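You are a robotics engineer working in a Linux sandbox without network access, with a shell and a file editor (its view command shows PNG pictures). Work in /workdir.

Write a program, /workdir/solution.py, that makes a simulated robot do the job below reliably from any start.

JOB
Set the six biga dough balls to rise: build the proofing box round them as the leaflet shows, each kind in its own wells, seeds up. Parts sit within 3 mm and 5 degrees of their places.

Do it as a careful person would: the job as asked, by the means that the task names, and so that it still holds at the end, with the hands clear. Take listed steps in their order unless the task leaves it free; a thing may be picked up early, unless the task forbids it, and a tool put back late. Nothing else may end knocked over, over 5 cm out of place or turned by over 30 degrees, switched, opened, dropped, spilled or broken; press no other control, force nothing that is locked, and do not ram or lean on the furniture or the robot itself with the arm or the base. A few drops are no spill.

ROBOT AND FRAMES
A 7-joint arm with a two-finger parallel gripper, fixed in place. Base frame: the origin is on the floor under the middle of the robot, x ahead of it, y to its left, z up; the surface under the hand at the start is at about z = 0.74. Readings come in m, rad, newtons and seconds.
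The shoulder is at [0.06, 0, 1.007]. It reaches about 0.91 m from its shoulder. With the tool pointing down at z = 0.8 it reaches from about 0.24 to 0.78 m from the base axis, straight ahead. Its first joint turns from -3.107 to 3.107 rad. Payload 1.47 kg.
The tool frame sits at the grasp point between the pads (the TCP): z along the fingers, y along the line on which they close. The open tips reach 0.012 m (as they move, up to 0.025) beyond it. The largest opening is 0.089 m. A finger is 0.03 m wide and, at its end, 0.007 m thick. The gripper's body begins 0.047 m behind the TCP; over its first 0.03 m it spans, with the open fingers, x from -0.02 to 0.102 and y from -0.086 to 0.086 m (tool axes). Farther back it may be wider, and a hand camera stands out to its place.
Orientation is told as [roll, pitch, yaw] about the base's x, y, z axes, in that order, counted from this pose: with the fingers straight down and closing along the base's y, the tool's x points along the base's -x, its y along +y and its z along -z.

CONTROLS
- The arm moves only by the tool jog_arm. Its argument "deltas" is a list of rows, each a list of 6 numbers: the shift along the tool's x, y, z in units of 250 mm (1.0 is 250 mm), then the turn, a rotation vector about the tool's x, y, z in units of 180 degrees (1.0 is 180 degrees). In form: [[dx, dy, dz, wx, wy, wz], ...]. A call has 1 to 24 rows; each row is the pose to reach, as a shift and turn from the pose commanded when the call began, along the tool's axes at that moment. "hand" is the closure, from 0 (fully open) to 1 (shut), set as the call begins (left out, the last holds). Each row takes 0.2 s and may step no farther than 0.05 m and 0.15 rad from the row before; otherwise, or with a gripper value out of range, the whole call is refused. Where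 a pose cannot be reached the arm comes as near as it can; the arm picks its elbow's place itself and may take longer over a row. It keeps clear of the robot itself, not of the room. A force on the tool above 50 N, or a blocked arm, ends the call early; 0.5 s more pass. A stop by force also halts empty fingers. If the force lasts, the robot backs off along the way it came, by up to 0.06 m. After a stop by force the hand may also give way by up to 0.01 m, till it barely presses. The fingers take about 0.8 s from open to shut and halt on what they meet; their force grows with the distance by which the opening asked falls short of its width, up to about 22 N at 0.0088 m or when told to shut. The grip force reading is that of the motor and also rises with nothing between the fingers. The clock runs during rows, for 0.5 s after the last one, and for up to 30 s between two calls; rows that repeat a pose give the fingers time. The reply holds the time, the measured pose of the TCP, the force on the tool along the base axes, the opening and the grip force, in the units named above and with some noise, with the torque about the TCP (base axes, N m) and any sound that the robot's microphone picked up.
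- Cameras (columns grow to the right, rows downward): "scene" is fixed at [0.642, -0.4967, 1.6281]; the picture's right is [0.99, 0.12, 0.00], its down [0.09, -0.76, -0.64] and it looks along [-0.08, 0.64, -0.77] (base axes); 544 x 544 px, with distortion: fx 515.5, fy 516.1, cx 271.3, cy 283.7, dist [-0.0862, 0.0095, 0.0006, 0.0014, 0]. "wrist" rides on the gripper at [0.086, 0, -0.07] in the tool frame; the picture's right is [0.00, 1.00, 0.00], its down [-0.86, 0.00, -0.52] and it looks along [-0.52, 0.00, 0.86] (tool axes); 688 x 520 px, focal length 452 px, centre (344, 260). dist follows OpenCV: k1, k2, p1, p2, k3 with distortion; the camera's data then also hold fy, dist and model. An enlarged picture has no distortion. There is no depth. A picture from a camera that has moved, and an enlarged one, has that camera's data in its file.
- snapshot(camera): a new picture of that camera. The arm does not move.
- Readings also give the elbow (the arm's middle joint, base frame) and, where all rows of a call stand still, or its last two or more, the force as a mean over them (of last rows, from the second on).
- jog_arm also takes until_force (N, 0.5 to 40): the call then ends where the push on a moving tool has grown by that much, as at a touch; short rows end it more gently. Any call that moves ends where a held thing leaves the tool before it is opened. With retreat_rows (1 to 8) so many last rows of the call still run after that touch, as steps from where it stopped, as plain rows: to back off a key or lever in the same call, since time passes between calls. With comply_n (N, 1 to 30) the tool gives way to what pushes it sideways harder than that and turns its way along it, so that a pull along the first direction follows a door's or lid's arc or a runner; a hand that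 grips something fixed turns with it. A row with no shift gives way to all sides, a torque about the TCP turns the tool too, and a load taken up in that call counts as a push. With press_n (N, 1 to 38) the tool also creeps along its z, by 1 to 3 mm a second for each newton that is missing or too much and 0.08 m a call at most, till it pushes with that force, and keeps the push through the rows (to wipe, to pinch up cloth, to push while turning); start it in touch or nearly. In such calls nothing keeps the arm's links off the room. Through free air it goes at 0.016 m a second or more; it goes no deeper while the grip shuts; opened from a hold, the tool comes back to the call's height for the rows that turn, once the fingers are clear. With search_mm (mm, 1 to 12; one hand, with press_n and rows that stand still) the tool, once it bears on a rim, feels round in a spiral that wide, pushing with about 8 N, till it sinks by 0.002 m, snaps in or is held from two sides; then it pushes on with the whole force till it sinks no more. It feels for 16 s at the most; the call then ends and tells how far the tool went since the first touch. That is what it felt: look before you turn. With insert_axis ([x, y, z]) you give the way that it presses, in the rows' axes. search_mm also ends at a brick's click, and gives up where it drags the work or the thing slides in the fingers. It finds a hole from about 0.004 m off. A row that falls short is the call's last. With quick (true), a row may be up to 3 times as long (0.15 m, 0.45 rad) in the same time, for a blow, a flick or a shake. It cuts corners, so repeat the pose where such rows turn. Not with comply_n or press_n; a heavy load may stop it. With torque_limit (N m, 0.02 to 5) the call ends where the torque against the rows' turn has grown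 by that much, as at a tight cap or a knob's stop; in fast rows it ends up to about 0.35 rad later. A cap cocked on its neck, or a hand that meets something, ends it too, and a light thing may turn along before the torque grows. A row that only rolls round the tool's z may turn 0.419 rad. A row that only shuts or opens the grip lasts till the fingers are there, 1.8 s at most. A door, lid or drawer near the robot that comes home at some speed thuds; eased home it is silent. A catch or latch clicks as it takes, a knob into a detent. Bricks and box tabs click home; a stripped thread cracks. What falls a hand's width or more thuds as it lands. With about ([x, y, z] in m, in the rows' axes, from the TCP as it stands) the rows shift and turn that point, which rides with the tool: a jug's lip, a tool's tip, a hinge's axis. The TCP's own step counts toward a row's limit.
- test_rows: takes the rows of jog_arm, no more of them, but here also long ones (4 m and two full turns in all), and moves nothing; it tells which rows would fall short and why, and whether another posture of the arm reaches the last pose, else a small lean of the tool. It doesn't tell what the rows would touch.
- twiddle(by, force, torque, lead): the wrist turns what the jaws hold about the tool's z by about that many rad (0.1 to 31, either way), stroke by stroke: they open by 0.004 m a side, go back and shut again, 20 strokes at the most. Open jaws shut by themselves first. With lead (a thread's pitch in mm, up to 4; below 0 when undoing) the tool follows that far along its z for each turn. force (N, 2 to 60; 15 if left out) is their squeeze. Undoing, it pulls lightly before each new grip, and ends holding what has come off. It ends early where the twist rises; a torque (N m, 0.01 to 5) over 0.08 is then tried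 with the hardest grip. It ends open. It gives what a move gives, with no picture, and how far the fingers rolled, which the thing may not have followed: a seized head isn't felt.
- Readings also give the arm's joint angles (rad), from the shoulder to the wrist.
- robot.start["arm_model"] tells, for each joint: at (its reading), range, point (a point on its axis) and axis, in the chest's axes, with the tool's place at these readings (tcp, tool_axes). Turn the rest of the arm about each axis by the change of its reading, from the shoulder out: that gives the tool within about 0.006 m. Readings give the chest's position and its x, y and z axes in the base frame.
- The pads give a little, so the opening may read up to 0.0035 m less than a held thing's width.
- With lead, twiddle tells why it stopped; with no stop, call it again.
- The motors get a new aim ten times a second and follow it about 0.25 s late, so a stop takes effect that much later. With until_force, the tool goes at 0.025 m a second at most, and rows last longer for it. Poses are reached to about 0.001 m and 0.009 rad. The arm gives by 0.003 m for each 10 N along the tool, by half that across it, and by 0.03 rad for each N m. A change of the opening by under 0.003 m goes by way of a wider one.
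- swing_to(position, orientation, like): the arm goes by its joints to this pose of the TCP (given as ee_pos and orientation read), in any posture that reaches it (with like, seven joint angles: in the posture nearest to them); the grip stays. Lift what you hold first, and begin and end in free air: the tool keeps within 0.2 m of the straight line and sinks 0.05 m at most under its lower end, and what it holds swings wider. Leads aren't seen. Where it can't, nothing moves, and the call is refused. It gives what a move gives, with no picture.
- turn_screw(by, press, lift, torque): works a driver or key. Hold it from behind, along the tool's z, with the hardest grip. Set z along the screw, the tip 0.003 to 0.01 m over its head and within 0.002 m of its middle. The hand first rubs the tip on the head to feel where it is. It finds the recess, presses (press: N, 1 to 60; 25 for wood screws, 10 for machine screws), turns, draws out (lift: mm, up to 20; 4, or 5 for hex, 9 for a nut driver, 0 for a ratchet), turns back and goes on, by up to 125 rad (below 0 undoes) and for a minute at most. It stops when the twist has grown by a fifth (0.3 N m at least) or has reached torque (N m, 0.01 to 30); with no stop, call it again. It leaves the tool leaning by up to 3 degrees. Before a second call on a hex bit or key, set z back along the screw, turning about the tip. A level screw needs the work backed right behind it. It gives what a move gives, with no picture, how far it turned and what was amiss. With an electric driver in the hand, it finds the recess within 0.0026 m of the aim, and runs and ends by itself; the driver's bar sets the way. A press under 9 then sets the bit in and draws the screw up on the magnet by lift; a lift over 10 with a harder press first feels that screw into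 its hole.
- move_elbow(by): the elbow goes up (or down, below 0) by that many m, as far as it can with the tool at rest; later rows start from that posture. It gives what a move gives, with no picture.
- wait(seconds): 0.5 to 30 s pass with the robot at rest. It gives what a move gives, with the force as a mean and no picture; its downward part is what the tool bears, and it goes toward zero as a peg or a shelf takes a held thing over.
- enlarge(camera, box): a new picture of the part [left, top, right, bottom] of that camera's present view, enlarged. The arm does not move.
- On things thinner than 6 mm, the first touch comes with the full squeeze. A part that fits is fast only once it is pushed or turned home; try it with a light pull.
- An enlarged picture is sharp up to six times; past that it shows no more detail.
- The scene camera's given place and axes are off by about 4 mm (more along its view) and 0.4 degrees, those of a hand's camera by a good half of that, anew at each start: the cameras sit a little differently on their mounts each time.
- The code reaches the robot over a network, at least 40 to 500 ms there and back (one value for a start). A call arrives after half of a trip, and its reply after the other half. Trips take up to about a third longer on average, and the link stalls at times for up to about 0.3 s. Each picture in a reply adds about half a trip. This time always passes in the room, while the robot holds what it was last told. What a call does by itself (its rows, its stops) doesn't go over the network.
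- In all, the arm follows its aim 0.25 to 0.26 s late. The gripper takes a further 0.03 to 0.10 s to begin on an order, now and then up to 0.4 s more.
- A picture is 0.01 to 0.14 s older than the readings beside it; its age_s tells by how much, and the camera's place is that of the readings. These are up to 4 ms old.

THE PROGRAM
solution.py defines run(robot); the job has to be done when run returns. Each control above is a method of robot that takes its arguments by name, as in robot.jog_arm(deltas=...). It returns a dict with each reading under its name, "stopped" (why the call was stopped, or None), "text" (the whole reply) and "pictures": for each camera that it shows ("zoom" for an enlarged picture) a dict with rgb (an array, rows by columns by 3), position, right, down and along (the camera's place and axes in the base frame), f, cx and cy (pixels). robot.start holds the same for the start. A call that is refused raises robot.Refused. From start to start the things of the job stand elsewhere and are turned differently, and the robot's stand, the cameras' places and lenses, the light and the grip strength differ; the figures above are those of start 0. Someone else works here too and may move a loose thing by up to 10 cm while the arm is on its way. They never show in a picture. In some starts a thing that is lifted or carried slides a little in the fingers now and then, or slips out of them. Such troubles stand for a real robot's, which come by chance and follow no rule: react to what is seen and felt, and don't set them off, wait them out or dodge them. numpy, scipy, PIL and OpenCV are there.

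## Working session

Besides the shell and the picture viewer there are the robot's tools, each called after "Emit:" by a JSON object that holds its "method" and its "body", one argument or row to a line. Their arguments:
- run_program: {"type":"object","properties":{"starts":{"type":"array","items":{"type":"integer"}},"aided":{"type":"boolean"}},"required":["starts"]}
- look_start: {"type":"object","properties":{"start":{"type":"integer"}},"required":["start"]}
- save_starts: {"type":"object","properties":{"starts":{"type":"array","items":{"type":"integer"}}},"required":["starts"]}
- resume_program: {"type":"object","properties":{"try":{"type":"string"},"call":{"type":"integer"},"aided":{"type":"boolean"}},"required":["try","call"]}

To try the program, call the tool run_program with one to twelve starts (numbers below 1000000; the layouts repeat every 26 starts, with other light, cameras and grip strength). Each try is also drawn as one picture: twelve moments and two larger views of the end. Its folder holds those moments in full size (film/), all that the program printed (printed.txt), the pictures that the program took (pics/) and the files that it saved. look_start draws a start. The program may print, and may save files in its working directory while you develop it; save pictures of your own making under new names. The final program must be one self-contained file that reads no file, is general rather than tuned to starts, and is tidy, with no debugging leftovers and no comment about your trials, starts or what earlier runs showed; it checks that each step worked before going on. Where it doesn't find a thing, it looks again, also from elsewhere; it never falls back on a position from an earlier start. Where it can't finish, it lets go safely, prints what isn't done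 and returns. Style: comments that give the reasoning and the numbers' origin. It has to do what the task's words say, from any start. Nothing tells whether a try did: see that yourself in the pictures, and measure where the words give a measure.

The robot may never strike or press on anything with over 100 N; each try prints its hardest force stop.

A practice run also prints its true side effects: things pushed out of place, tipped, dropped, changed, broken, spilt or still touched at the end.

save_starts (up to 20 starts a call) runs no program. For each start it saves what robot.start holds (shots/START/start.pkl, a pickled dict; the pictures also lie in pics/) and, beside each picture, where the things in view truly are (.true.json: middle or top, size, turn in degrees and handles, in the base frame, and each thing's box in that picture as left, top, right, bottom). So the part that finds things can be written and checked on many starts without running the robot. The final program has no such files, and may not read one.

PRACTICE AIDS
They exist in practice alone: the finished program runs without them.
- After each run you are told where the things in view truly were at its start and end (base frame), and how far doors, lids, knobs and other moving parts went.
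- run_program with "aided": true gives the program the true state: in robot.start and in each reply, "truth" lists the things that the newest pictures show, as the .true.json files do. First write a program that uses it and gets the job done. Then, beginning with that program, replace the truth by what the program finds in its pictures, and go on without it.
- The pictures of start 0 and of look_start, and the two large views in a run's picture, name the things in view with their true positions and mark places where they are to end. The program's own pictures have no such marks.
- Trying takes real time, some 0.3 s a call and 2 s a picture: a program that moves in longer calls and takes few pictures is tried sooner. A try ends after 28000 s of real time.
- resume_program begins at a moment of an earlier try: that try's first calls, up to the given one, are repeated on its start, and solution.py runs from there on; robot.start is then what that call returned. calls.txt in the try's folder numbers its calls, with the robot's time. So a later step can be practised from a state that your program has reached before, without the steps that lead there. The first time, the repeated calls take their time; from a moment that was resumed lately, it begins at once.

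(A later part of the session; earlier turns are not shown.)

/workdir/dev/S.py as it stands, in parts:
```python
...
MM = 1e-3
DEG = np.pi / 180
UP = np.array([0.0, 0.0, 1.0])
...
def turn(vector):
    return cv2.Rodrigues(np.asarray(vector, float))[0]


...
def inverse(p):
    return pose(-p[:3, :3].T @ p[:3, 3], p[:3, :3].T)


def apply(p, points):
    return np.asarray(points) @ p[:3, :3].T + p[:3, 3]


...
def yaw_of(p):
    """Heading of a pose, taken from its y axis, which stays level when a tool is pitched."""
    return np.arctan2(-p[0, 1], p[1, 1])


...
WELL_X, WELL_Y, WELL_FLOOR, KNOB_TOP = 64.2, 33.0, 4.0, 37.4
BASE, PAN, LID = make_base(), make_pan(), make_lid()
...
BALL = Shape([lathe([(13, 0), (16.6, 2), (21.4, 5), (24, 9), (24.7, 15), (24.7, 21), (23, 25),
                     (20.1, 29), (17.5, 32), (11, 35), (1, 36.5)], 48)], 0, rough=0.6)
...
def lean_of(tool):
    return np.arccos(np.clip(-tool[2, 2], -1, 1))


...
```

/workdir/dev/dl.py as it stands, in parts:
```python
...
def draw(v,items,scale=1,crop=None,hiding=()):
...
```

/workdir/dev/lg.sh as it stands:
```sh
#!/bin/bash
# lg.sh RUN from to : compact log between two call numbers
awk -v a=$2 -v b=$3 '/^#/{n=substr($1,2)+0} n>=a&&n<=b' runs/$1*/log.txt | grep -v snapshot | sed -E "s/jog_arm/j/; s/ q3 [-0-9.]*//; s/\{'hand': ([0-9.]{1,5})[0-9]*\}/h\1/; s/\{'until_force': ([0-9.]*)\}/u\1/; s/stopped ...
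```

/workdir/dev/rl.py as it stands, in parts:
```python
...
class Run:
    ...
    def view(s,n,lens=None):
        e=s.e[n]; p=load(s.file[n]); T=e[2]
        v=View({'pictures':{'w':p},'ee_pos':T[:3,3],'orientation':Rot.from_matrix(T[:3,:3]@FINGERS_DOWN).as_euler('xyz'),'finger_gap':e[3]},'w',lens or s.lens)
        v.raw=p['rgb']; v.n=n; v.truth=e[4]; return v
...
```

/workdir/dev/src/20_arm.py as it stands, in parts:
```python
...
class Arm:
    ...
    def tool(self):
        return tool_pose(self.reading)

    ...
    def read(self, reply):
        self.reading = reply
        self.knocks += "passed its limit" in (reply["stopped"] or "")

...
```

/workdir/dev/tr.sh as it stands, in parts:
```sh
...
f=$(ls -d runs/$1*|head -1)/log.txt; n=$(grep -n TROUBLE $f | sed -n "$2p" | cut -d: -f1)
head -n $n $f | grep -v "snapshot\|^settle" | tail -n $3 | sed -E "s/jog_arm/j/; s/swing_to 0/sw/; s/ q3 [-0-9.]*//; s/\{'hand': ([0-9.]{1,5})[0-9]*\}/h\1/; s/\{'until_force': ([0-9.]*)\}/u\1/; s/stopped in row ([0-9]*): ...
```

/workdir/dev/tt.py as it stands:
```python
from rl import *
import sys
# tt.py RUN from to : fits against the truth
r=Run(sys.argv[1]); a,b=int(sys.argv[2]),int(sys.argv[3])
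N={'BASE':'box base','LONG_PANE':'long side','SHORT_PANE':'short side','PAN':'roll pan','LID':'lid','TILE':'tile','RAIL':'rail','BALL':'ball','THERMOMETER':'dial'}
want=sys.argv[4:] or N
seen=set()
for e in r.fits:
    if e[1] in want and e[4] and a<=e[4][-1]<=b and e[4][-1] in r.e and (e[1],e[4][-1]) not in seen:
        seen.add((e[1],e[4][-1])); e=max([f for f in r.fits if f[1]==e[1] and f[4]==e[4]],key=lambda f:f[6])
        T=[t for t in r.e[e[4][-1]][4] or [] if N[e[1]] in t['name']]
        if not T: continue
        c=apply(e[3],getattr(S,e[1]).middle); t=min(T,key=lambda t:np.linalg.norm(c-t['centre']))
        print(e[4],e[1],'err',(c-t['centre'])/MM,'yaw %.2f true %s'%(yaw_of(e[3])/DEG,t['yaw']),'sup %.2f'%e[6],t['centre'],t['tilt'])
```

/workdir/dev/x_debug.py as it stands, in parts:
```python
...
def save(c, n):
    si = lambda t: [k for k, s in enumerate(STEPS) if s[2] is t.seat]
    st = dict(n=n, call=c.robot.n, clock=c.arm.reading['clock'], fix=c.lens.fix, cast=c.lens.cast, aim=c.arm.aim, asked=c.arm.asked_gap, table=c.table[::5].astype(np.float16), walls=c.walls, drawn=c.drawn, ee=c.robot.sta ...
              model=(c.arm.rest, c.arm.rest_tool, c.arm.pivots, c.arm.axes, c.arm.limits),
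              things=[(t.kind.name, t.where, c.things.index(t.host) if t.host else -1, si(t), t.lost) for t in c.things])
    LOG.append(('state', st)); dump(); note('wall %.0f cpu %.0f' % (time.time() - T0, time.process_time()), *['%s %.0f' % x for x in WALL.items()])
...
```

View /workdir/runs/027_start64/film.png

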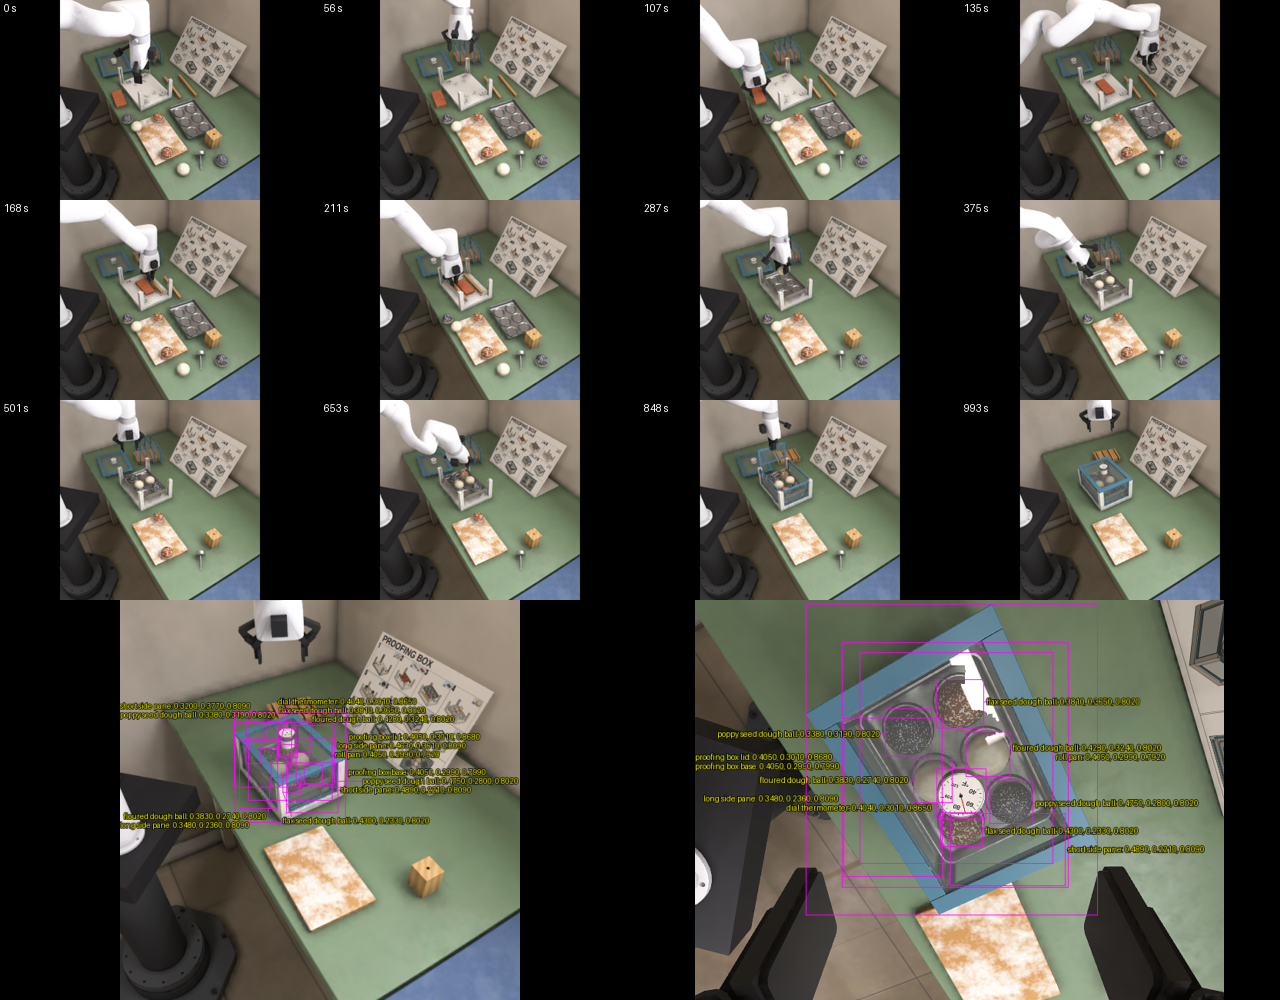

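```bash
cd /workdir; ls runs/027_start64; sed -n '1050,1137p' runs/027_start61/log.txt | grep -v snapshot | sed -E "s/jog_arm/j/; s/ q3 [-0-9.]*//; s/stopped in row ([0-9]*): the force.*/TOUCH\1/" | cut -c1-140 | awk '!(/fit LID/ && c++>60)' | head -90; python3 dev/tt.py 027_start61 397 440
```

```text
calls.txt
film
film.png
log.pkl
log.txt
pics
printed.txt
solution.py
===== 14 proofing box lid after call 397
#398 857.6 j 1 {'hand': 0.5} [304.3,427.3,898.3] F [0.1,-0.8,1.1] [0.01,0.,0.02] gap 44.7/0N 
#399 859.4 swing_to 0  [113.4,529.6,896.9] F [0.6,0.,0.4] [0.01,0.,0.01] gap 44.7/0N 
  fit LID [400.] d [0.1,-0.18,0.24] [-0.67,2.32,0.29] sup 0.99 0.99 at [114.,528.44,741.09] -43.01
#401 863.8 j 6 {'until_force': 4} [113.5,528.2,822.8] F [-0.1,-0.3,0.4] [-0.01,-0.01,0.] gap 44.7/0N 
  fit LID [400.,402.] d [0.07,-0.03,0.02] [-0.06,0.75,-0.34] sup 0.98 0.93 at [114.03,528.37,741.11] -43.03
#403 867.0 j 10 {'until_force': 4} [113.6,528.2,783.5] F [0.1,-0.5,-0.5] [-0.01,0.,0.] gap 44.7/0N 
#404 868.4 j 1 {'hand': 0.8378378378378378} [113.5,528.1,783.4] F [0.4,0.8,0.3] [-0.18,-0.13,-0.08] gap 34.0/24N 
#405 870.1 j 5  [113.8,529.1,813.4] F [0.3,-0.4,-3.1] [0.01,0.03,0.01] gap 34.0/24N 
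#406 872.2 j 7  [114.1,528.1,915.9] F [0.2,-0.1,-2.1] [-0.01,-0.01,-0.01] gap 34.0/24N 
  fit LID [407.] d [0.09,-0.16,-0.07] [0.09,-1.82,-1.47] sup 0.90 0.87 at [114.78,528.35,873.68] -43.06
#408 877.7 j 20  [378.3,405.6,916.4] F [0.3,0.,-2.8] [0.01,0.04,-0.01] gap 34.0/23N 
#409 879.4 j 5  [424.6,384.4,915.5] F [-0.3,0.1,-3.4] [0.01,0.01,0.01] gap 34.0/24N 
  fit LID [410.] d [-1.33,0.45,-0.06] [-2.78,1.13,1.19] sup 0.82 0.81 at [423.43,383.05,873.34] 133.82
  fit LID [410.] d [-1.33,0.45,-0.06] [-2.78,1.13,1.19] sup 0.82 0.81 at [423.43,383.05,873.34] 133.82
  fit LID [410.] d [-1.33,0.43,-4.05] [-2.69,1.14,1.19] sup 0.82 0.81 at [423.43,383.05,873.33] 133.82
  fit LID [410.] d [-0.69,-0.64,-0.27] [3.94,-92.57,2.26] sup 0.34 0.12 at [420.6,382.14,865.75] 133.78
  fit LID [410.] d [-4.03,0.41,1.79] [8.39,66.,2.76] sup 0.30 0.13 at [423.03,383.29,859.54] 133.70
  fit BASE [410.] d [0.24,-3.23,0.] [0.,0.,-3.25] sup 0.83 0.25 at [385.99,346.76,740.25] -46.48
#411 881.8 j 3  [386.1,347.9,915.1] F [-0.7,1.1,-2.6] [-0.02,-0.02,0.] gap 34.0/23N 
#412 883.1 j 2 {'until_force': 4} [387.3,348.2,905.] F [-0.1,0.2,-2.9] [0.02,-0.02,0.] gap 34.0/24N 
  fit LID [413.] d [0.18,-0.37,0.35] [0.2,1.82,-0.36] sup 0.93 0.93 at [386.04,347.28,862.49] 133.84
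  fit BASE [410.,413.] d [-1.37,0.,0.] [0.,0.,-0.33] sup 0.59 0.18 at [385.04,347.75,740.25] -46.50
settle [-1.,0.47,0.77] [0.49,1.3,-5.92]
#414 885.0 j 2  [385.9,348.1,906.3] F [-1.,-0.4,-2.4] [-0.03,-0.04,-0.01] gap 34.0/24N 
settle [0.38,0.52,-0.53] [-0.19,2.03,8.08]
#415 886.1 j 2  [386.1,348.1,906.5] F [-0.3,0.7,-1.5] [0.01,0.02,-0.02] gap 34.0/24N 
settle [0.21,0.5,-0.73] [-0.92,1.34,1.08]
#416 887.4 j 3  [386.,348.,906.5] F [0.1,-0.3,-2.4] [0.01,0.,0.03] gap 34.0/24N 
#417 889.9 j 9 {'until_force': 3} [387.,348.6,898.5] F [1.9,1.2,-1.9] [0.02,0.01,0.02] gap 34.0/23N 
#418 891.2 j 3  [386.9,348.6,898.6] F [1.5,1.4,-0.9] [0.03,-0.01,0.04] gap 34.0/24N 
entry False [1.4,1.7,1.5,0.02,-0.01,0.01] -0.007625 -2.17
#419 896.0 j 20  [386.5,347.6,899.1] F [-0.4,1.,-2.5] [-0.01,0.02,0.] gap 34.0/24N 
#420 897.5 j 4  [386.4,348.5,899.7] F [1.5,-0.2,-2.3] [-0.02,-0.04,0.] gap 34.0/24N 
#421 898.6 j 2 {'until_force': 3} [386.2,348.7,898.] F [-0.6,0.3,-2.5] [-0.02,0.,0.02] gap 34.0/24N 
#422 899.9 j 3  [386.2,348.7,898.] F [1.,0.5,-2.9] [0.02,0.03,0.03] gap 34.0/24N 
entry False [0.9,0.8,-0.5,0.01,0.03,0.] -0.0279 -2.77
swung 0
#423 901.6 j 9 {'until_force': 3} [387.1,349.2,896.8] F [-0.2,0.9,-1.8] [0.08,-0.04,-0.08] gap 34.0/24N TOUCH5
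left 4.031
#424 902.8 j 8 {'until_force': 3} [386.7,348.5,897.4] F [0.1,-0.1,-1.6] [-0.04,-0.12,0.] gap 34.0/24N TOUCH3
left 4.631
#425 903.9 j 2  [386.1,348.2,905.8] F [-0.3,-0.6,-2.1] [0.04,-0.02,-0.01] gap 34.0/24N 
#426 905.0 j 2  [386.1,348.3,906.] F [0.5,-0.6,-2.5] [0.,0.02,0.02] gap 34.0/24N 
#427 906.1 j 2 {'until_force': 4} [386.3,348.3,904.9] F [-0.5,0.6,-2.2] [0.,-0.02,-0.02] gap 34.0/24N 
  fit LID [428.] d [0.3,0.12,0.18] [-0.75,-44.27,-1.04] sup 0.90 0.87 at [384.46,346.72,862.3] 133.50
  fit BASE [410.,428.] d [0.68,0.,0.] [0.,0.,0.12] sup 0.52 0.05 at [385.51,347.26,740.25] -46.50
settle [1.56,1.03,0.95] [30.13,-30.22,-0.02]
#429 908.1 j 2  [385.8,349.2,906.2] F [-0.3,-0.1,-1.8] [0.,-0.01,-0.02] gap 34.0/24N 
settle [0.97,-1.08,-0.29] [1.79,-4.73,-0.14]
#430 909.2 j 2  [387.4,347.9,906.5] F [0.6,0.2,-2.1] [-0.01,-0.01,0.01] gap 34.0/24N 
settle [-0.63,0.22,-0.59] [1.79,-4.73,-0.14]
#431 910.3 j 2  [386.6,347.9,905.4] F [-0.6,-0.7,-3.1] [0.02,0.01,-0.03] gap 34.0/24N 
#432 911.6 j 3  [386.6,347.9,905.4] F [0.4,0.3,-2.4] [-0.01,-0.01,0.] gap 34.0/24N 
#433 913.9 j 8 {'until_force': 3} [386.9,348.4,898.2] F [0.4,-0.2,-2.2] [-0.03,-0.04,0.06] gap 34.0/24N 
#434 915.3 j 3  [386.9,348.4,898.3] F [0.3,0.7,-2.2] [-0.04,-0.08,0.1] gap 34.0/24N 
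entry False [-0.1,0.4,0.2,-0.03,-0.07,0.1] 0.06995 -2.61
swung 0
#435 917.0 j 9 {'until_force': 3} [386.9,348.8,896.3] F [0.6,0.3,-1.6] [0.01,-0.05,0.02] gap 34.0/24N TOUCH5
left 3.39
#436 918.5 j 7 {'until_force': 3} [387.,348.7,896.2] F [1.7,1.,-2.4] [-0.02,-0.05,0.03] gap 34.0/24N TOUCH4
left 3.29
centre [-0.8,-1.,-0.]
#437 920.1 j 4  [385.6,346.9,898.9] F [1.8,1.3,-1.8] [-0.07,-0.04,0.14] gap 34.0/24N 
#438 921.5 j 4 {'until_force': 3} [385.8,346.9,897.9] F [0.4,0.2,-0.7] [-0.02,-0.13,0.09] gap 34.0/24N TOUCH3
centre [0.4,0.8,-0.]
#439 922.6 j 1 {'hand': 0.5675675675675675} [384.9,346.7,898.1] F [-0.2,-0.6,-1.1] [0.,0.,-0.02] gap 38.3/0N 
#440 924.3 j 5  [383.6,345.7,938.2] F [-0.5,0.3,-0.2] [0.03,-0.01,0.01] gap 38.3/0N 
  fit BASE [441.] d [0.,0.,0.] [0.,0.,0.] sup 0.00 0.00 at [385.51,347.26,740.25] -46.50
  search BASE [441.] d [-12.,-16.,0.] sup 0.05 0.25 at [373.51,331.26,740.25]
  fit BASE [441.] d [0.24,-0.53,-0.88] [-0.2,0.16,-1.75] sup 0.43 0.14 at [373.29,330.73,739.38] -46.60
#442 926.4 j 1 {'hand': 0.0} [383.6,345.6,938.] F [0.,-0.7,0.6] [0.02,0.,0.] gap 88.5/0N 
#443 928.8 swing_to 0  [408.7,338.1,1046.6] F [-0.5,-0.1,-1.4] [0.01,-0.03,0.01] gap 88.5/0N 
#445 933.1 swing_to 0  [375.,369.6,1047.1] F [-0.5,-0.6,-0.3] [0.01,0.04,-0.04] gap 88.5/0N 
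  fit BASE [444.,446.] d [0.54,2.88,0.] [0.,0.,0.38] sup 1.00 1.00 at [387.97,348.86,740.25] -46.47
  fit LID [444.,446.] d [-0.21,5.46,6.17] [1.24,0.4,5.96] sup 0.75 0.60 at [384.16,344.94,856.42] 133.87
check [0.21,-5.46,6.17] 0.3413 0.07493
TROUBLE the proofing box lid lies 8.2 mm off
[397] BASE err [0.16 0.17 0.25] yaw -46.30 true -46.0 sup 0.88 [0.388, 0.349, 0.799] 0
[397] SHORT_PANE err [-0.62 -0.33  0.25] yaw 43.47 true 43.0 sup 0.96 [0.309, 0.433, 0.809] 0
[400] LID err [-1.05 -0.55  0.79] yaw -43.01 true 137.0 sup 0.99 [0.115, 0.529, 0.759] 0
[400, 402] LID err [-1.01 -0.64  0.81] yaw -43.03 true 137.0 sup 0.98 [0.115, 0.529, 0.759] 0
[407] LID err [-0.31 -0.73  1.38] yaw -43.06 true 137.0 sup 0.90 [0.115, 0.529, 0.891] 0
[410] LID err [-0.57  0.09  1.04] yaw 133.82 true -46.0 sup 0.82 [0.424, 0.383, 0.891] 0
[410] BASE err [-2.01 -2.24  0.25] yaw -46.48 true -46.0 sup 0.83 [0.388, 0.349, 0.799] 0
[413] LID err [ 0.02 -0.71  1.19] yaw 133.84 true -46.0 sup 0.93 [0.386, 0.348, 0.88] 0
[410, 413] BASE err [-2.96 -1.25  0.25] yaw -46.50 true -46.0 sup 0.59 [0.388, 0.349, 0.799] 0
[428] LID err [0.03 0.28 0.99] yaw 133.50 true -47.0 sup 0.90 [0.385, 0.347, 0.88] 2
[410, 428] BASE err [-2.49 -1.74  0.25] yaw -46.50 true -46.0 sup 0.52 [0.388, 0.349, 0.799] 0
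```

```bash
cd /workdir; cat dev/rl.py | head -70; python3 dev/rl.py 027_start61 2 1.0 410 413
```

```text
import pickle,numpy as np,json,glob,os
from dl import *
from S import *
np.set_printoptions(suppress=True,linewidth=200,precision=2)
class Run:
    def __init__(s,d):
        d=glob.glob('runs/'+d+'*')[0] if not os.path.exists(d) else d
        s.dir=d; s.log=pickle.load(open(d+'/log.pkl','rb'))
        s.V=[e for e in s.log if e[0]=='view']; s.fits=[e for e in s.log if e[0]=='fit']
        fs=sorted(glob.glob(d+'/pics/*.png'),key=lambda f:int(os.path.basename(f).split('_')[0]))[-len(s.V):]
        s.file={e[1]:f for e,f in zip(s.V,fs)}; s.e={e[1]:e for e in s.V}
        s.lens=Lens(); L=[e[1] for e in s.log if e[0]=='lens']
        if L: s.lens.fix=L[-1]
    def view(s,n,lens=None):
        e=s.e[n]; p=load(s.file[n]); T=e[2]
        v=View({'pictures':{'w':p},'ee_pos':T[:3,3],'orientation':Rot.from_matrix(T[:3,:3]@FINGERS_DOWN).as_euler('xyz'),'finger_gap':e[3]},'w',lens or s.lens)
        v.raw=p['rgb']; v.n=n; v.truth=e[4]; return v
    def fitsof(s,n): return [(getattr(S,e[1]),e[3]) for e in s.fits if e[4] and e[4][-1]==n and e[1]]
    def show(s,ns,cols=3,scale=.75,out='v/a.png'):
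        ims=[]
        for n in ns:
            I=Image.fromarray(draw(s.view(n),s.fitsof(n))); ImageDraw.Draw(I).text((3,3),'#%d'%n,fill='red'); ims.append(np.array(I))
        mont(ims,out,cols,scale)
if __name__=='__main__':
    import sys
    r=Run(sys.argv[1]); r.show([int(a) for a in sys.argv[4:]],int(sys.argv[2]),float(sys.argv[3]))
```

View /workdir/v/a.png

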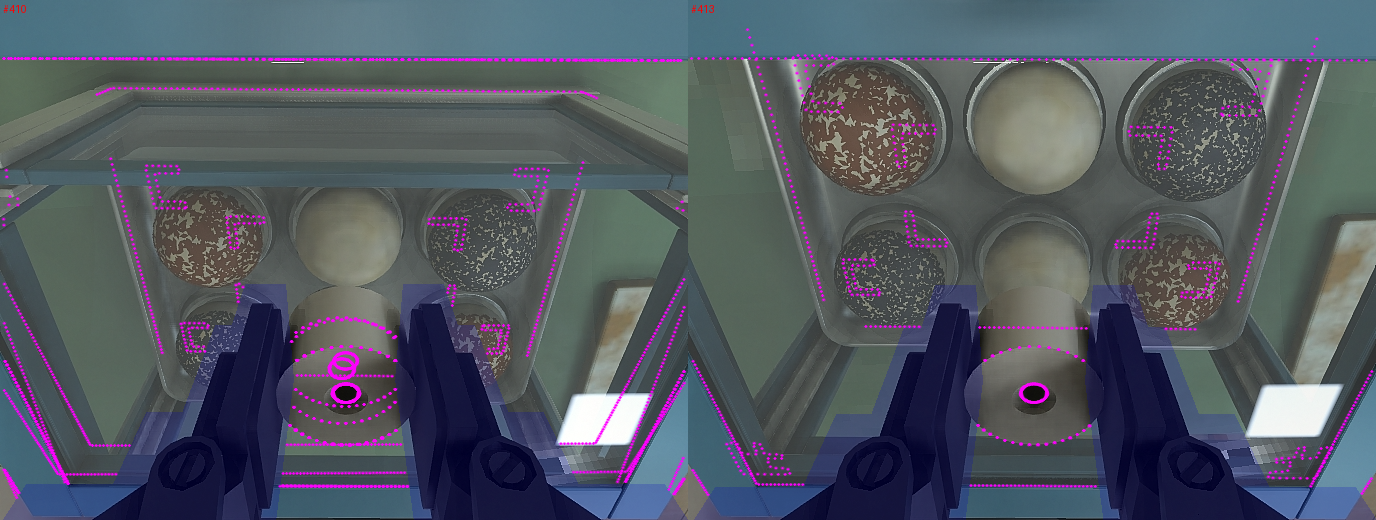

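```bash
cd /workdir; cat > dev/t60.py <<'EOF'
from rl import *
import cv2
r=Run('027_start61'); v=r.view(410)
e=[e for e in r.fits if e[1]=='BASE' and e[4]==[410]][0]
a=v.raw[60:130,60:260]; b=draw(v,[(BASE,e[2])])[60:130,60:260]; c=draw(v,[(BASE,e[3])])[60:130,60:260]
Image.fromarray(cv2.resize(np.vstack([np.clip(a*1.8,0,255).astype(np.uint8),b,c]),None,fx=4,fy=4,interpolation=cv2.INTER_CUBIC)).save('v/a.png')
print(v.raw[80:110,300:340].mean(1).round())
EOF
python3 dev/t60.py
```

```text
[[ 72.  81.  74.]
 [ 73.  81.  74.]
 [ 72.  80.  73.]
 [ 71.  78.  70.]
 [ 79.  85.  78.]
 [ 82.  88.  80.]
 [ 85.  90.  81.]
 [ 89.  94.  85.]
 [ 93.  98.  88.]
 [ 91.  95.  85.]
 [127. 132. 121.]
 [108. 114. 104.]
 [125. 131. 121.]
 [117. 122. 114.]
 [108. 114. 106.]
 [109. 115. 108.]
 [108. 114. 108.]
 [ 96. 102.  96.]
 [ 93.  98.  93.]
 [ 90.  95.  90.]
 [ 98. 103.  99.]
 [ 93.  99.  96.]
 [ 65.  72.  69.]
 [ 72.  80.  78.]
 [ 74.  82.  81.]
 [ 74.  84.  84.]
 [ 65.  76.  77.]
 [ 61.  72.  73.]
 [ 81.  91.  91.]
 [ 86.  95.  95.]]
```

View /workdir/v/a.png

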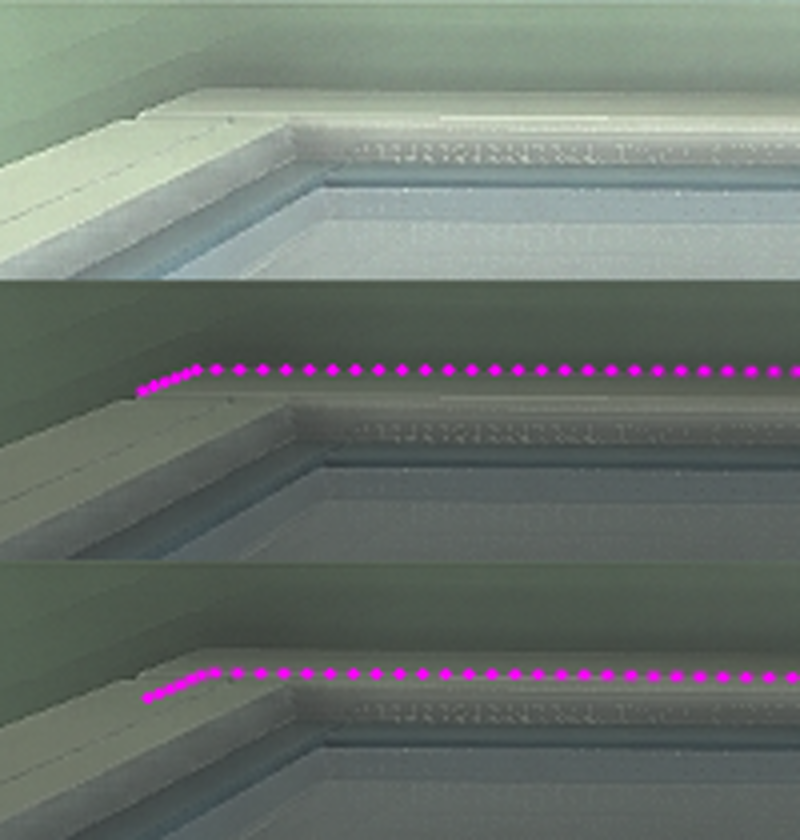

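```bash
cd /workdir; n=$(grep -n "===== 11" runs/027_start62/log.txt | cut -d: -f1); sed -n "$n,+62p" runs/027_start62/log.txt | grep -v snapshot | sed -E "s/jog_arm/j/; s/ q3 [-0-9.]*//; s/stopped in row ([0-9]*): the force.*/TOUCH\1/" | cut -c1-130 | tail -45;  python3 dev/tt.py 027_start62 341 420 BASE LONG_PANE | cut -c1-120
```

```text
  fit LONG_PANE [352.] d [4.93,0.38,0.6] [-5.5,-21.78,0.51] sup 0.58 0.42 at [639.71,318.69,874.46] 87.01
  fit LONG_PANE [352.] d [5.64,-0.24,-1.16] [-5.52,9.05,-0.44] sup 0.65 0.48 at [639.99,315.3,871.14] 87.09
  fit LONG_PANE [352.] d [6.31,-0.84,-2.94] [-5.57,41.81,-1.51] sup 0.70 0.48 at [640.22,311.49,867.87] 87.17
  fit LONG_PANE [352.] d [6.5,-1.42,-4.51] [-5.27,74.69,-3.06] sup 0.71 0.45 at [640.46,307.86,864.49] 87.28
  fit LONG_PANE [352.] d [6.14,0.35,-1.01] [-5.36,33.85,0.63] sup 0.58 0.40 at [639.37,320.14,877.31] 86.97
  fit LONG_PANE [352.] d [3.6,0.38,2.24] [-5.58,-76.97,0.79] sup 0.59 0.43 at [640.1,317.27,871.65] 87.03
  fit LONG_PANE [352.] d [6.72,-0.3,-2.97] [-5.1,63.42,0.22] sup 0.58 0.39 at [639.69,316.81,874.18] 87.02
  fit LONG_PANE [352.] d [4.62,-0.22,0.59] [-5.74,-43.28,-0.36] sup 0.65 0.49 at [640.34,313.49,868.22] 87.12
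  fit LONG_PANE [352.] d [6.54,-0.9,-4.72] [-4.67,94.21,-0.91] sup 0.70 0.52 at [640.,313.86,870.89] 87.10
  fit LONG_PANE [352.] d [5.1,-0.81,-1.15] [-6.07,-11.25,-1.71] sup 0.68 0.49 at [640.54,310.11,865.] 87.22
  fit LONG_PANE [352.] d [6.14,-1.5,-6.34] [-4.26,126.52,-1.95] sup 0.74 0.57 at [640.32,310.71,867.52] 87.18
  fit LONG_PANE [352.] d [5.28,-1.35,-2.59] [-6.31,22.94,-3.78] sup 0.70 0.48 at [640.71,306.54,861.52] 87.36
#353 722.3 j 2  [620.8,285.4,983.1] F [0.,0.4,-0.2] [0.03,0.02,0.02] gap 4.6/27N 
#354 724.8 j 2  [621.4,283.6,1013.9] F [0.4,0.1,0.2] [-0.05,0.02,0.04] gap 4.6/27N 
#355 729.6 j 20  [429.9,153.4,1009.6] F [0.2,0.,-0.5] [-0.03,0.,0.01] gap 4.6/27N 
#356 731.5 j 7  [374.6,115.8,1008.9] F [0.3,-0.2,-0.8] [0.03,0.,0.01] gap 4.6/27N 
#357 732.5 j 2  [375.1,115.,978.8] F [1.2,0.4,-0.7] [-0.04,-0.01,0.] gap 4.6/27N 
  fit LONG_PANE [358.] d [5.21,-0.27,0.57] [-0.39,7.25,-1.67] sup 0.84 0.44 at [377.51,91.07,871.95] -84.81
  fit LONG_PANE [358.] d [5.21,-0.27,0.57] [-0.39,7.25,-1.67] sup 0.84 0.44 at [377.51,91.07,871.95] -84.81
  fit LONG_PANE [358.] d [5.31,-0.2,-1.15] [-0.38,38.87,-2.09] sup 0.85 0.42 at [377.31,94.28,868.81] -84.77
  fit LONG_PANE [358.] d [5.13,-0.12,-3.11] [-0.56,68.75,-2.68] sup 0.85 0.44 at [377.14,97.32,866.06] -84.72
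  fit LONG_PANE [358.] d [4.68,-0.03,-4.9] [-0.76,98.2,-3.22] sup 0.85 0.44 at [376.98,100.31,863.27] -84.68
  fit BASE [358.] d [2.49,0.51,0.] [0.,0.,-1.7] sup 0.77 0.65 at [468.52,41.54,739.36] -84.64
#359 734.3 j 3  [380.7,57.7,979.2] F [0.2,-0.4,-1.3] [-0.03,-0.03,0.] gap 4.6/27N 
#360 735.5 j 2 {'until_force': 4} [381.3,58.3,968.6] F [-0.4,-0.8,-0.8] [0.,-0.01,0.01] gap 4.6/26N 
  fit LONG_PANE [361.] d [0.11,0.17,0.31] [-3.12,-2.07,-0.2] sup 0.89 0.79 at [383.74,33.2,861.73] -84.80
  fit BASE [358.,361.] d [-0.11,-0.03,0.] [0.,0.,0.08] sup 0.77 0.09 at [468.47,41.64,739.36] -84.64
settle [-0.4,0.45,0.63] [3.14,-0.,2.92]
#362 737.1 j 3  [381.4,58.4,968.8] F [0.3,0.9,-1.] [0.,-0.01,-0.02] gap 4.6/27N 
#363 739.3 j 8 {'until_force': 3} [381.4,58.6,962.5] F [-0.6,0.1,1.] [0.13,0.05,0.03] gap 4.6/27N 
#364 740.5 j 3  [381.2,58.7,962.4] F [0.,0.1,2.8] [0.19,0.,0.01] gap 4.6/26N 
entry False [-0.3,-0.8,3.8,0.19,0.01,0.03] 0.1901 -1.956
#365 745.0 j 20  [380.9,59.4,963.4] F [-0.3,0.1,-1.] [-0.01,0.01,0.] gap 4.6/27N 
#366 746.4 j 4  [381.2,59.,963.4] F [-0.6,0.6,-0.7] [-0.02,-0.01,0.01] gap 4.6/26N 
#367 747.4 j 2 {'until_force': 3} [381.1,58.6,962.6] F [0.5,0.3,0.] [0.09,0.,0.04] gap 4.6/27N 
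#368 748.5 j 3  [381.,58.6,962.6] F [0.8,0.2,1.6] [0.08,0.02,0.] gap 4.6/27N 
entry False [0.5,-0.7,2.6,0.08,0.03,0.02] 0.08245 -1.706
#369 753.1 j 20  [381.2,60.3,962.9] F [0.3,0.3,-0.3] [0.07,0.04,0.01] gap 4.6/27N 
#370 754.4 j 4  [380.7,59.,962.7] F [0.5,-0.1,0.1] [0.04,0.03,0.04] gap 4.6/26N 
#371 755.4 j 2 {'until_force': 3} [381.3,57.7,962.4] F [-0.1,0.6,1.3] [0.24,0.06,0.] gap 4.6/27N 
#372 756.6 j 3  [381.2,57.8,962.4] F [0.4,0.2,1.8] [0.22,0.,-0.02] gap 4.6/27N 
entry False [0.1,-0.7,2.8,0.22,0.01,0.] 0.22 -2.005
#373 757.5 j 2  [381.9,58.6,968.3] F [0.9,1.,-1.] [-0.03,0.01,-0.01] gap 4.6/26N 
#374 758.5 j 2  [381.9,58.5,968.2] F [0.8,0.2,-0.9] [-0.02,0.,-0.02] gap 4.6/27N 
#375 759.5 j 2 {'until_force': 4} [381.1,58.9,969.2] F [-0.7,0.2,-0.7] [-0.01,0.,-0.03] gap 4.6/27N 
[342] BASE err [-0.22 -0.03 -0.64] yaw -84.54 true -85.0 sup 0.95 [0.468, 0.044, 0.799] 0
[342] LONG_PANE err [ 0.04  0.7  -0.64] yaw -84.68 true 95.0 sup 0.96 [0.552, 0.052, 0.809] 0
[345] LONG_PANE err [11.04 31.52  1.23] yaw 86.99 true -93.0 sup 0.60 [0.621, 0.293, 0.797] 1
[345, 347] LONG_PANE err [10.68 28.16  1.09] yaw 87.00 true -93.0 sup 0.61 [0.621, 0.293, 0.797] 1
[352] LONG_PANE err [ 1.87 18.94 -6.27] yaw 87.18 true -93.0 sup 0.74 [0.63, 0.294, 0.922] 9
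[358] LONG_PANE err [  0.36 -10.12 -12.06] yaw -84.72 true 95.0 sup 0.85 [0.377, 0.104, 0.927] 2
[358] BASE err [ 0.52 -2.46 -0.64] yaw -84.64 true -85.0 sup 0.77 [0.468, 0.044, 0.799] 0
[361] LONG_PANE err [  0.74 -13.64  -6.27] yaw -84.80 true 95.0 sup 0.89 [0.383, 0.047, 0.917] 3
[358, 361] BASE err [ 0.47 -2.36 -0.64] yaw -84.64 true -85.0 sup 0.77 [0.468, 0.044, 0.799] 0
[376] LONG_PANE err [  1.39 -14.07  -7.  ] yaw -84.79 true 95.0 sup 0.83 [0.382, 0.048, 0.918] 3
[358, 376] BASE err [ 0.42 -2.36 -0.64] yaw -84.65 true -85.0 sup 0.77 [0.468, 0.044, 0.799] 0
[393] LONG_PANE err [  1.12 -13.18  -7.31] yaw -84.81 true 95.0 sup 0.83 [0.382, 0.046, 0.919] 3
[358, 393] BASE err [ 0.42 -2.36 -0.64] yaw -84.62 true -85.0 sup 0.77 [0.468, 0.044, 0.799] 0
[397] LONG_PANE err [  1.52 -14.28  -6.76] yaw -84.84 true 95.0 sup 0.83 [0.382, 0.048, 0.911] 2
[404] LONG_PANE err [  0.96 -14.18  -6.74] yaw -84.62 true 95.0 sup 0.87 [0.376, 0.101, 0.93] 4
[404] BASE err [ 0.27 -2.04 -0.64] yaw -84.68 true -85.0 sup 0.81 [0.468, 0.044, 0.799] 0
[407] LONG_PANE err [  0.67 -12.22  -8.14] yaw -84.69 true 95.0 sup 0.82 [0.383, 0.048, 0.918] 1
[404, 407] BASE err [ 0.41 -2.02 -0.64] yaw -84.63 true -85.0 sup 0.81 [0.468, 0.044, 0.799] 0
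```

```bash
cd /workdir; python3 dev/tt.py 027_start63 170 260 BALL PAN | cut -c1-120; grep "check\|TROUBLE\|=====" runs/027_start63/log.txt | tail -22
```

```text
[174] PAN err [-0.37 -0.67 -1.22] yaw -43.96 true -44.0 sup 0.83 [0.387, 0.364, 0.792] 0
[174] BALL err [-0.28 -1.42 -0.82] yaw 31.04 true 43.0 sup 0.75 [0.366, 0.342, 0.802] 0
[178] BALL err [ 0.   -0.5   0.25] yaw -0.00 true 167.0 sup 0.73 [0.566, -0.095, 0.76] 8
[178, 180] BALL err [ 0.   -0.5  -0.75] yaw -0.00 true 167.0 sup 0.76 [0.566, -0.095, 0.76] 8
[185] BALL err [-0.23 -0.55 -1.65] yaw 0.00 true 168.0 sup 0.48 [0.567, -0.096, 0.894] 8
[187] BALL err [ 0.3  -0.74 -1.05] yaw 60.80 true -132.0 sup 0.48 [0.507, 0.343, 0.892] 8
[187] PAN err [-0.95 -0.08 -1.22] yaw -43.80 true -44.0 sup 0.69 [0.387, 0.364, 0.792] 0
[187, 190] PAN err [-0.65 -0.07 -1.22] yaw -43.87 true -44.0 sup 0.52 [0.387, 0.364, 0.792] 0
[200] PAN err [ 0.49 -0.09 -1.22] yaw -43.81 true -44.0 sup 0.72 [0.387, 0.364, 0.792] 0
[200] BALL err [ 0.67 -1.21 -0.8 ] yaw 61.19 true -130.0 sup 0.39 [0.454, 0.342, 0.802] 0
[207] BALL err [-2.12  1.02 -3.42] yaw 61.05 true -130.0 sup 0.32 [0.454, 0.342, 0.802] 0
[207, 209] BALL err [-2.62  1.02 -3.42] yaw 61.05 true -130.0 sup 0.33 [0.454, 0.342, 0.802] 0
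[214] BALL err [-1.62  2.84 -3.82] yaw 61.05 true -130.0 sup 0.33 [0.454, 0.342, 0.894] 0
[216] BALL err [-2.12  2.74 -3.62] yaw 61.05 true -130.0 sup 0.34 [0.495, 0.307, 0.894] 0
[216] PAN err [-0.84  0.51 -1.22] yaw -44.07 true -44.0 sup 0.66 [0.387, 0.364, 0.792] 0
[216, 219] PAN err [-0.39 -0.03 -1.22] yaw -44.03 true -44.0 sup 0.48 [0.387, 0.364, 0.792] 0
[230] PAN err [ 0.33 -0.64 -1.22] yaw -43.96 true -44.0 sup 0.75 [0.387, 0.364, 0.792] 0
[230] BALL err [ 0.94 -1.45 -0.8 ] yaw 61.04 true -130.0 sup 0.38 [0.457, 0.341, 0.802] 0
[237] BALL err [-0.53  2.49 -3.42] yaw 60.96 true -130.0 sup 0.30 [0.457, 0.341, 0.802] 0
[237, 239] BALL err [-0.53  2.49 -3.42] yaw 60.96 true -130.0 sup 0.30 [0.457, 0.341, 0.802] 0
[244] BALL err [-1.63  1.91 -3.74] yaw 60.90 true -130.0 sup 0.39 [0.458, 0.342, 0.896] 0
[246] BALL err [-1.37  2.41 -3.92] yaw 61.24 true -129.0 sup 0.38 [0.494, 0.306, 0.895] 0
[246] PAN err [-0.23  0.18 -1.22] yaw -44.04 true -44.0 sup 0.76 [0.387, 0.364, 0.792] 0
[246, 249] PAN err [-0.18  0.09 -1.22] yaw -44.02 true -44.0 sup 0.63 [0.387, 0.364, 0.792] 0
[256] PAN err [ 0.33 -0.62 -1.22] yaw -43.88 true -44.0 sup 0.75 [0.387, 0.364, 0.792] 0
[256] BALL err [ 0.47 -1.33 -0.8 ] yaw 61.12 true -130.0 sup 0.39 [0.457, 0.341, 0.802] 0
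check [0.97,0.27,0.] 0.08749 0.02849
===== 4 floured dough ball after call 127
check [0.72,0.69,-0.] 0 0
===== 5 floured dough ball after call 151
check [0.75,2.11,-0.] 0 0
===== 6 poppy seed dough ball after call 174
check [0.29,-3.19,-0.] 0 0
check [0.49,-2.73,-2.63] 0 3.145e-05
TROUBLE the poppy seed dough ball lies 3.8 mm off
check [3.16,-1.12,-0.] 0 0
check [3.32,-1.27,-2.63] 0 3.609e-05
TROUBLE the poppy seed dough ball lies 4.4 mm off
check [2.8,-1.47,-0.] 0 0
check [3.15,-1.92,-2.25] 0 6.63e-05
TROUBLE the poppy seed dough ball lies 4.3 mm off
TROUBLE the poppy seed dough ball is not where it was
check [2.44,-1.82,0.] 0 3.912e-06
check [2.29,-1.35,-2.25] 0 0.000123
TROUBLE the poppy seed dough ball lies 3.5 mm off
check [2.44,-1.81,0.] 0 3.912e-06
check [3.08,-1.86,-2.25] 0 1.975e-05
TROUBLE the poppy seed dough ball lies 4.2 mm off
```

```bash
cd /workdir; cat > dev/t61.py <<'EOF'
from rl import *
import sys,re
# ball placements: errors in the tool's level frame (x away from the camera side, y closing)
for d in sorted(sum([glob.glob('runs/'+a+'*') for a in sys.argv[1:]],[])):
    r=Run(d); L=open(d+'/log.txt').read().split('\n')
    F={}
    for e in r.fits:
        if e[4]: F[e[1],e[4][-1]]=e
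    ns=sorted(r.e)
    def T(n,name,near):
        c=[np.array(t['centre']) for t in r.e[n][4] or [] if name in t['name']]
        return min(c,key=lambda c:np.linalg.norm(c-near)) if c else None
    def tilt(n,near):
        c=[t for t in r.e[n][4] or [] if 'ball' in t['name']]
        return min(c,key=lambda c:np.linalg.norm(c['centre']-near))['tilt']
    for k,n in enumerate(ns):
        # close view over the pan, with a ball held
        if ('PAN',n) in F and len(F['PAN',n][4])==2 and 40*MM<r.e[n][3]<50*MM and k+1<len(ns):
            a=ns[k-1]; m=ns[k+1]; tool=r.e[n][2]; R=turn(UP*yaw_of(tool))
            if ('BALL',a) not in F or ('BALL',m) not in F or ('PAN',m) not in F: continue
            inh=inverse(r.e[a][2])@F['BALL',a][3]; b=apply(tool@inh,BALL.middle); tb=T(n,'ball',b)
            pan=F['PAN',n][3]; tp=T(m,'roll pan',pan[:3,3]); 
            b2=apply(F['BALL',m][3],BALL.middle); tb2=T(m,'ball',b2); pan2=F['PAN',m][3]
            w=min([apply(pan2,(x*WELL_X*MM,y*WELL_Y*MM,0)) for x in(-1,0,1) for y in(-1,1)],key=lambda w:np.linalg.norm(w-b2))
            tw=w-pan2[:3,3]+tp
            f=lambda v:np.round((R.T@v)[:2]/MM,1)
            print(d[-2:],n,'lean %2.0f'%(lean_of(tool)/DEG),'tilt',tilt(n,b),'hand err',f(b-tb),'pan err',f(pan[:3,3]-tp),'| true off',f(tb2-tw),'%.1f'%np.hypot(*f(tb2-tw)),'meas',f(b2-w),'sup %.2f'%F['BALL',m][6])
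EOF
python3 dev/t61.py 027; bash dev/lg.sh 027_start62 318 352 | grep -v "fit LONG_PANE \[352" | head -60 | cut -c1-120 | grep -v "^settle\|^left\|^entry" | tail -22; grep slid runs/027_start62/log.txt
```

```text
61 136 lean  0 tilt 0 hand err [-1.4 -0.6] pan err [-0.6 -0.7] | true off [ 1.1 -0.2] 1.1 meas [ 1.6 -0.2] sup 0.78
61 164 lean  1 tilt 0 hand err [-1.1 -0.3] pan err [-0.5 -1.1] | true off [ 0.7 -0.7] 1.0 meas [ 0.7 -0.8] sup 0.80
61 188 lean  0 tilt 0 hand err [-0.8  0.4] pan err [1.1 0.4] | true off [ 2.2 -0.7] 2.3 meas [ 1.5 -0.6] sup 0.43
61 210 lean 12 tilt 1 hand err [-0.8  1.3] pan err [0.5 0.5] | true off [ 0.9 -1. ] 1.3 meas [ 1.  -1.1] sup 0.43
61 263 lean  0 tilt 1 hand err [-0.2  1.1] pan err [-0.4  0.4] | true off [-0.3 -1.1] 1.1 meas [ 0.1 -0.5] sup 0.89
61 287 lean  0 tilt 1 hand err [-0.7 -1.1] pan err [ 0.2 -0.7] | true off [ 0.7 -0.2] 0.7 meas [0.9 0. ] sup 0.88
62 142 lean  0 tilt 0 hand err [ 0.3 -0.1] pan err [ 0.  -0.4] | true off [-0.9  0.1] 0.9 meas [0. 0.] sup 0.70
62 169 lean  0 tilt 0 hand err [-1.  -0.6] pan err [ 0.6 -0.2] | true off [1.8 0.4] 1.8 meas [2.  0.4] sup 0.77
62 192 lean  0 tilt 0 hand err [-1.6 -0.7] pan err [ 0.3 -0.3] | true off [1.7 0.1] 1.7 meas [2.2 0.6] sup 0.48
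62 216 lean  0 tilt 0 hand err [-1. -1.] pan err [-0.6  0. ] | true off [1.1 0.2] 1.1 meas [ 1.  -0.6] sup 0.44
62 254 lean  0 tilt 0 hand err [-0.4  0.5] pan err [1.1 0.5] | true off [2.2 0.4] 2.2 meas [2.  1.2] sup 0.83
62 281 lean 11 tilt 0 hand err [ 0.8 -0.4] pan err [ 0.9 -0.9] | true off [-0.8 -0.6] 1.0 meas [-0.3  1.2] sup 0.86
62 305 lean  0 tilt 0 hand err [-1.1 -0.8] pan err [-0.4 -0.2] | true off [ 0.6 -0.8] 1.0 meas [ 0.7 -0.8] sup 0.87
63 144 lean  0 tilt 0 hand err [-0.6 -0.2] pan err [-0.2 -0.6] | true off [ 1.1 -0.4] 1.2 meas [ 0.9 -0.5] sup 0.73
63 167 lean  0 tilt 0 hand err [-0.8 -0.3] pan err [ 0.2 -0.8] | true off [2.5 0.5] 2.5 meas [ 2.2 -0.2] sup 0.75
63 190 lean  0 tilt 8 hand err [-0.1  0. ] pan err [0.7 0.1] | true off [2.2 1.2] 2.5 meas [1.6 2.3] sup 0.35
63 219 lean  0 tilt 0 hand err [ 3.1 -0.3] pan err [0.3 0.3] | true off [-2.1  1. ] 2.3 meas [-3.3  1.3] sup 0.35
63 249 lean 11 tilt 0 hand err [ 1.7 -0.7] pan err [0.2 0.1] | true off [-2.2  1. ] 2.4 meas [-3.1  1.9] sup 0.34
63 283 lean 11 tilt 0 hand err [ 2.6 -1.4] pan err [0.7 0.7] | true off [-1.4  1.7] 2.2 meas [-2.3  1.3] sup 0.34
63 312 lean 11 tilt 0 hand err [ 2.4 -0.6] pan err [0.6 0.8] | true off [-2.2  1. ] 2.4 meas [-3.1  1.8] sup 0.34
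64 141 lean  0 tilt 0 hand err [-1.   0.6] pan err [-0.9 -0.3] | true off [ 0.1 -0.6] 0.6 meas [ 0.7 -0.2] sup 0.70
64 164 lean  0 tilt 1 hand err [-0.8  0.3] pan err [0.9 1.3] | true off [0.1 0.9] 0.9 meas [0.3 0.4] sup 0.73
64 188 lean 24 tilt 0 hand err [-0.1  0.9] pan err [0.7 1.3] | true off [-0.4  0.7] 0.8 meas [-1.4  1. ] sup 0.32
64 212 lean  0 tilt 0 hand err [-1.  -1.2] pan err [0.1 0.3] | true off [1.5 1.3] 2.0 meas [1.4 1.8] sup 0.33
64 251 lean 11 tilt 0 hand err [2.  1.6] pan err [0.2 0.4] | true off [-1.6 -1.8] 2.4 meas [-1.5 -1.4] sup 0.37
64 274 lean  0 tilt 0 hand err [-1.3 -0.2] pan err [ 0.9 -0.2] | true off [1.8 0.7] 1.9 meas [2.  0.9] sup 0.81
64 298 lean  0 tilt 0 hand err [-0.8  0.3] pan err [1.  0.8] | true off [ 1.8 -0.3] 1.8 meas [1.5 0.4] sup 0.76
#334 691.0 j 3  [549.7,88.1,963.9] F [1.1,0.1,-0.2] [0.04,-0.01,-0.02] gap 4.8/26N 
#335 693.2 j 8 u3 [548.8,87.6,957.5] F [-0.4,0.9,-1.1] [0.03,0.,-0.02] gap 4.8/27N 
#336 694.3 j 3  [548.8,87.5,957.7] F [0.6,0.7,-0.7] [0.04,0.01,-0.01] gap 4.8/27N 
  fit LONG_PANE [337.] d [-0.06,0.02,-0.31] [-0.63,-0.57,0.01] sup 0.94 0.92 at [552.35,51.77,856.22] -84.60
swung -0.5677
#338 698.9 j 19 u7 [548.8,87.3,865.] F [0.1,1.4,-0.1] [0.02,-0.02,0.01] gap 4.8/26N 
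#339 701.1 j 8 u7 [548.7,87.7,859.1] F [0.7,0.,1.] [0.1,0.,-0.01] gap 4.8/27N 
#340 702.3 j 1 h0.898 [548.7,87.8,858.3] F [0.2,0.4,0.1] [0.,-0.01,0.01] gap 7.8/0N 
#341 703.9 j 5  [549.,88.8,898.9] F [1.2,0.1,-0.5] [0.06,0.,0.] gap 7.8/0N 
  fit BASE [342.] d [0.17,0.2,-0.] [0.,0.,2.36] sup 0.95 0.95 at [467.78,43.97,739.36] -84.54
  fit LONG_PANE [342.] d [-0.64,-0.8,0.] [-0.15,-0.94,-2.28] sup 0.96 0.71 at [552.04,52.66,759.36] -84.68
check [-0.64,-0.8,0.] 0.1306 0.05475
===== 11 long side pane after call 342
#343 705.8 j 1 h0.831 [548.9,88.8,898.6] F [0.,0.6,-0.1] [0.03,-0.01,0.02] gap 14.7/0N 
#344 711.0 swing_to 0  [611.4,290.5,906.9] F [-0.2,0.2,0.2] [-0.02,0.01,-0.01] gap 14.7/0N 
  fit LONG_PANE [345.] d [-1.68,-0.93,-0.24] [-3.67,-1.12,-0.01] sup 0.60 0.47 at [640.27,324.21,749.92] 86.99
#346 712.8 j 3 u4 [615.4,288.3,887.1] F [0.,0.3,-0.1] [0.01,-0.02,-0.02] gap 14.7/0N 
  fit LONG_PANE [345.,347.] d [-3.37,0.21,-0.15] [0.85,-0.11,0.28] sup 0.61 0.43 at [639.87,320.86,749.78] 87.00
#348 715.8 j 11 u4 [621.7,284.1,848.1] F [-0.3,0.,-0.9] [0.01,0.02,0.03] gap 14.7/0N 
#349 716.8 j 1 h1.0 [621.,284.6,848.4] F [-0.9,1.4,0.3] [0.01,0.37,-0.05] gap 6.3/28N 
#350 718.4 j 5  [621.6,284.8,878.1] F [0.3,0.4,-0.7] [-0.05,0.03,0.01] gap 4.6/26N 
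#351 720.1 j 6  [620.7,285.5,972.8] F [-0.3,0.6,-0.7] [0.,0.04,-0.04] gap 4.6/26N 
```

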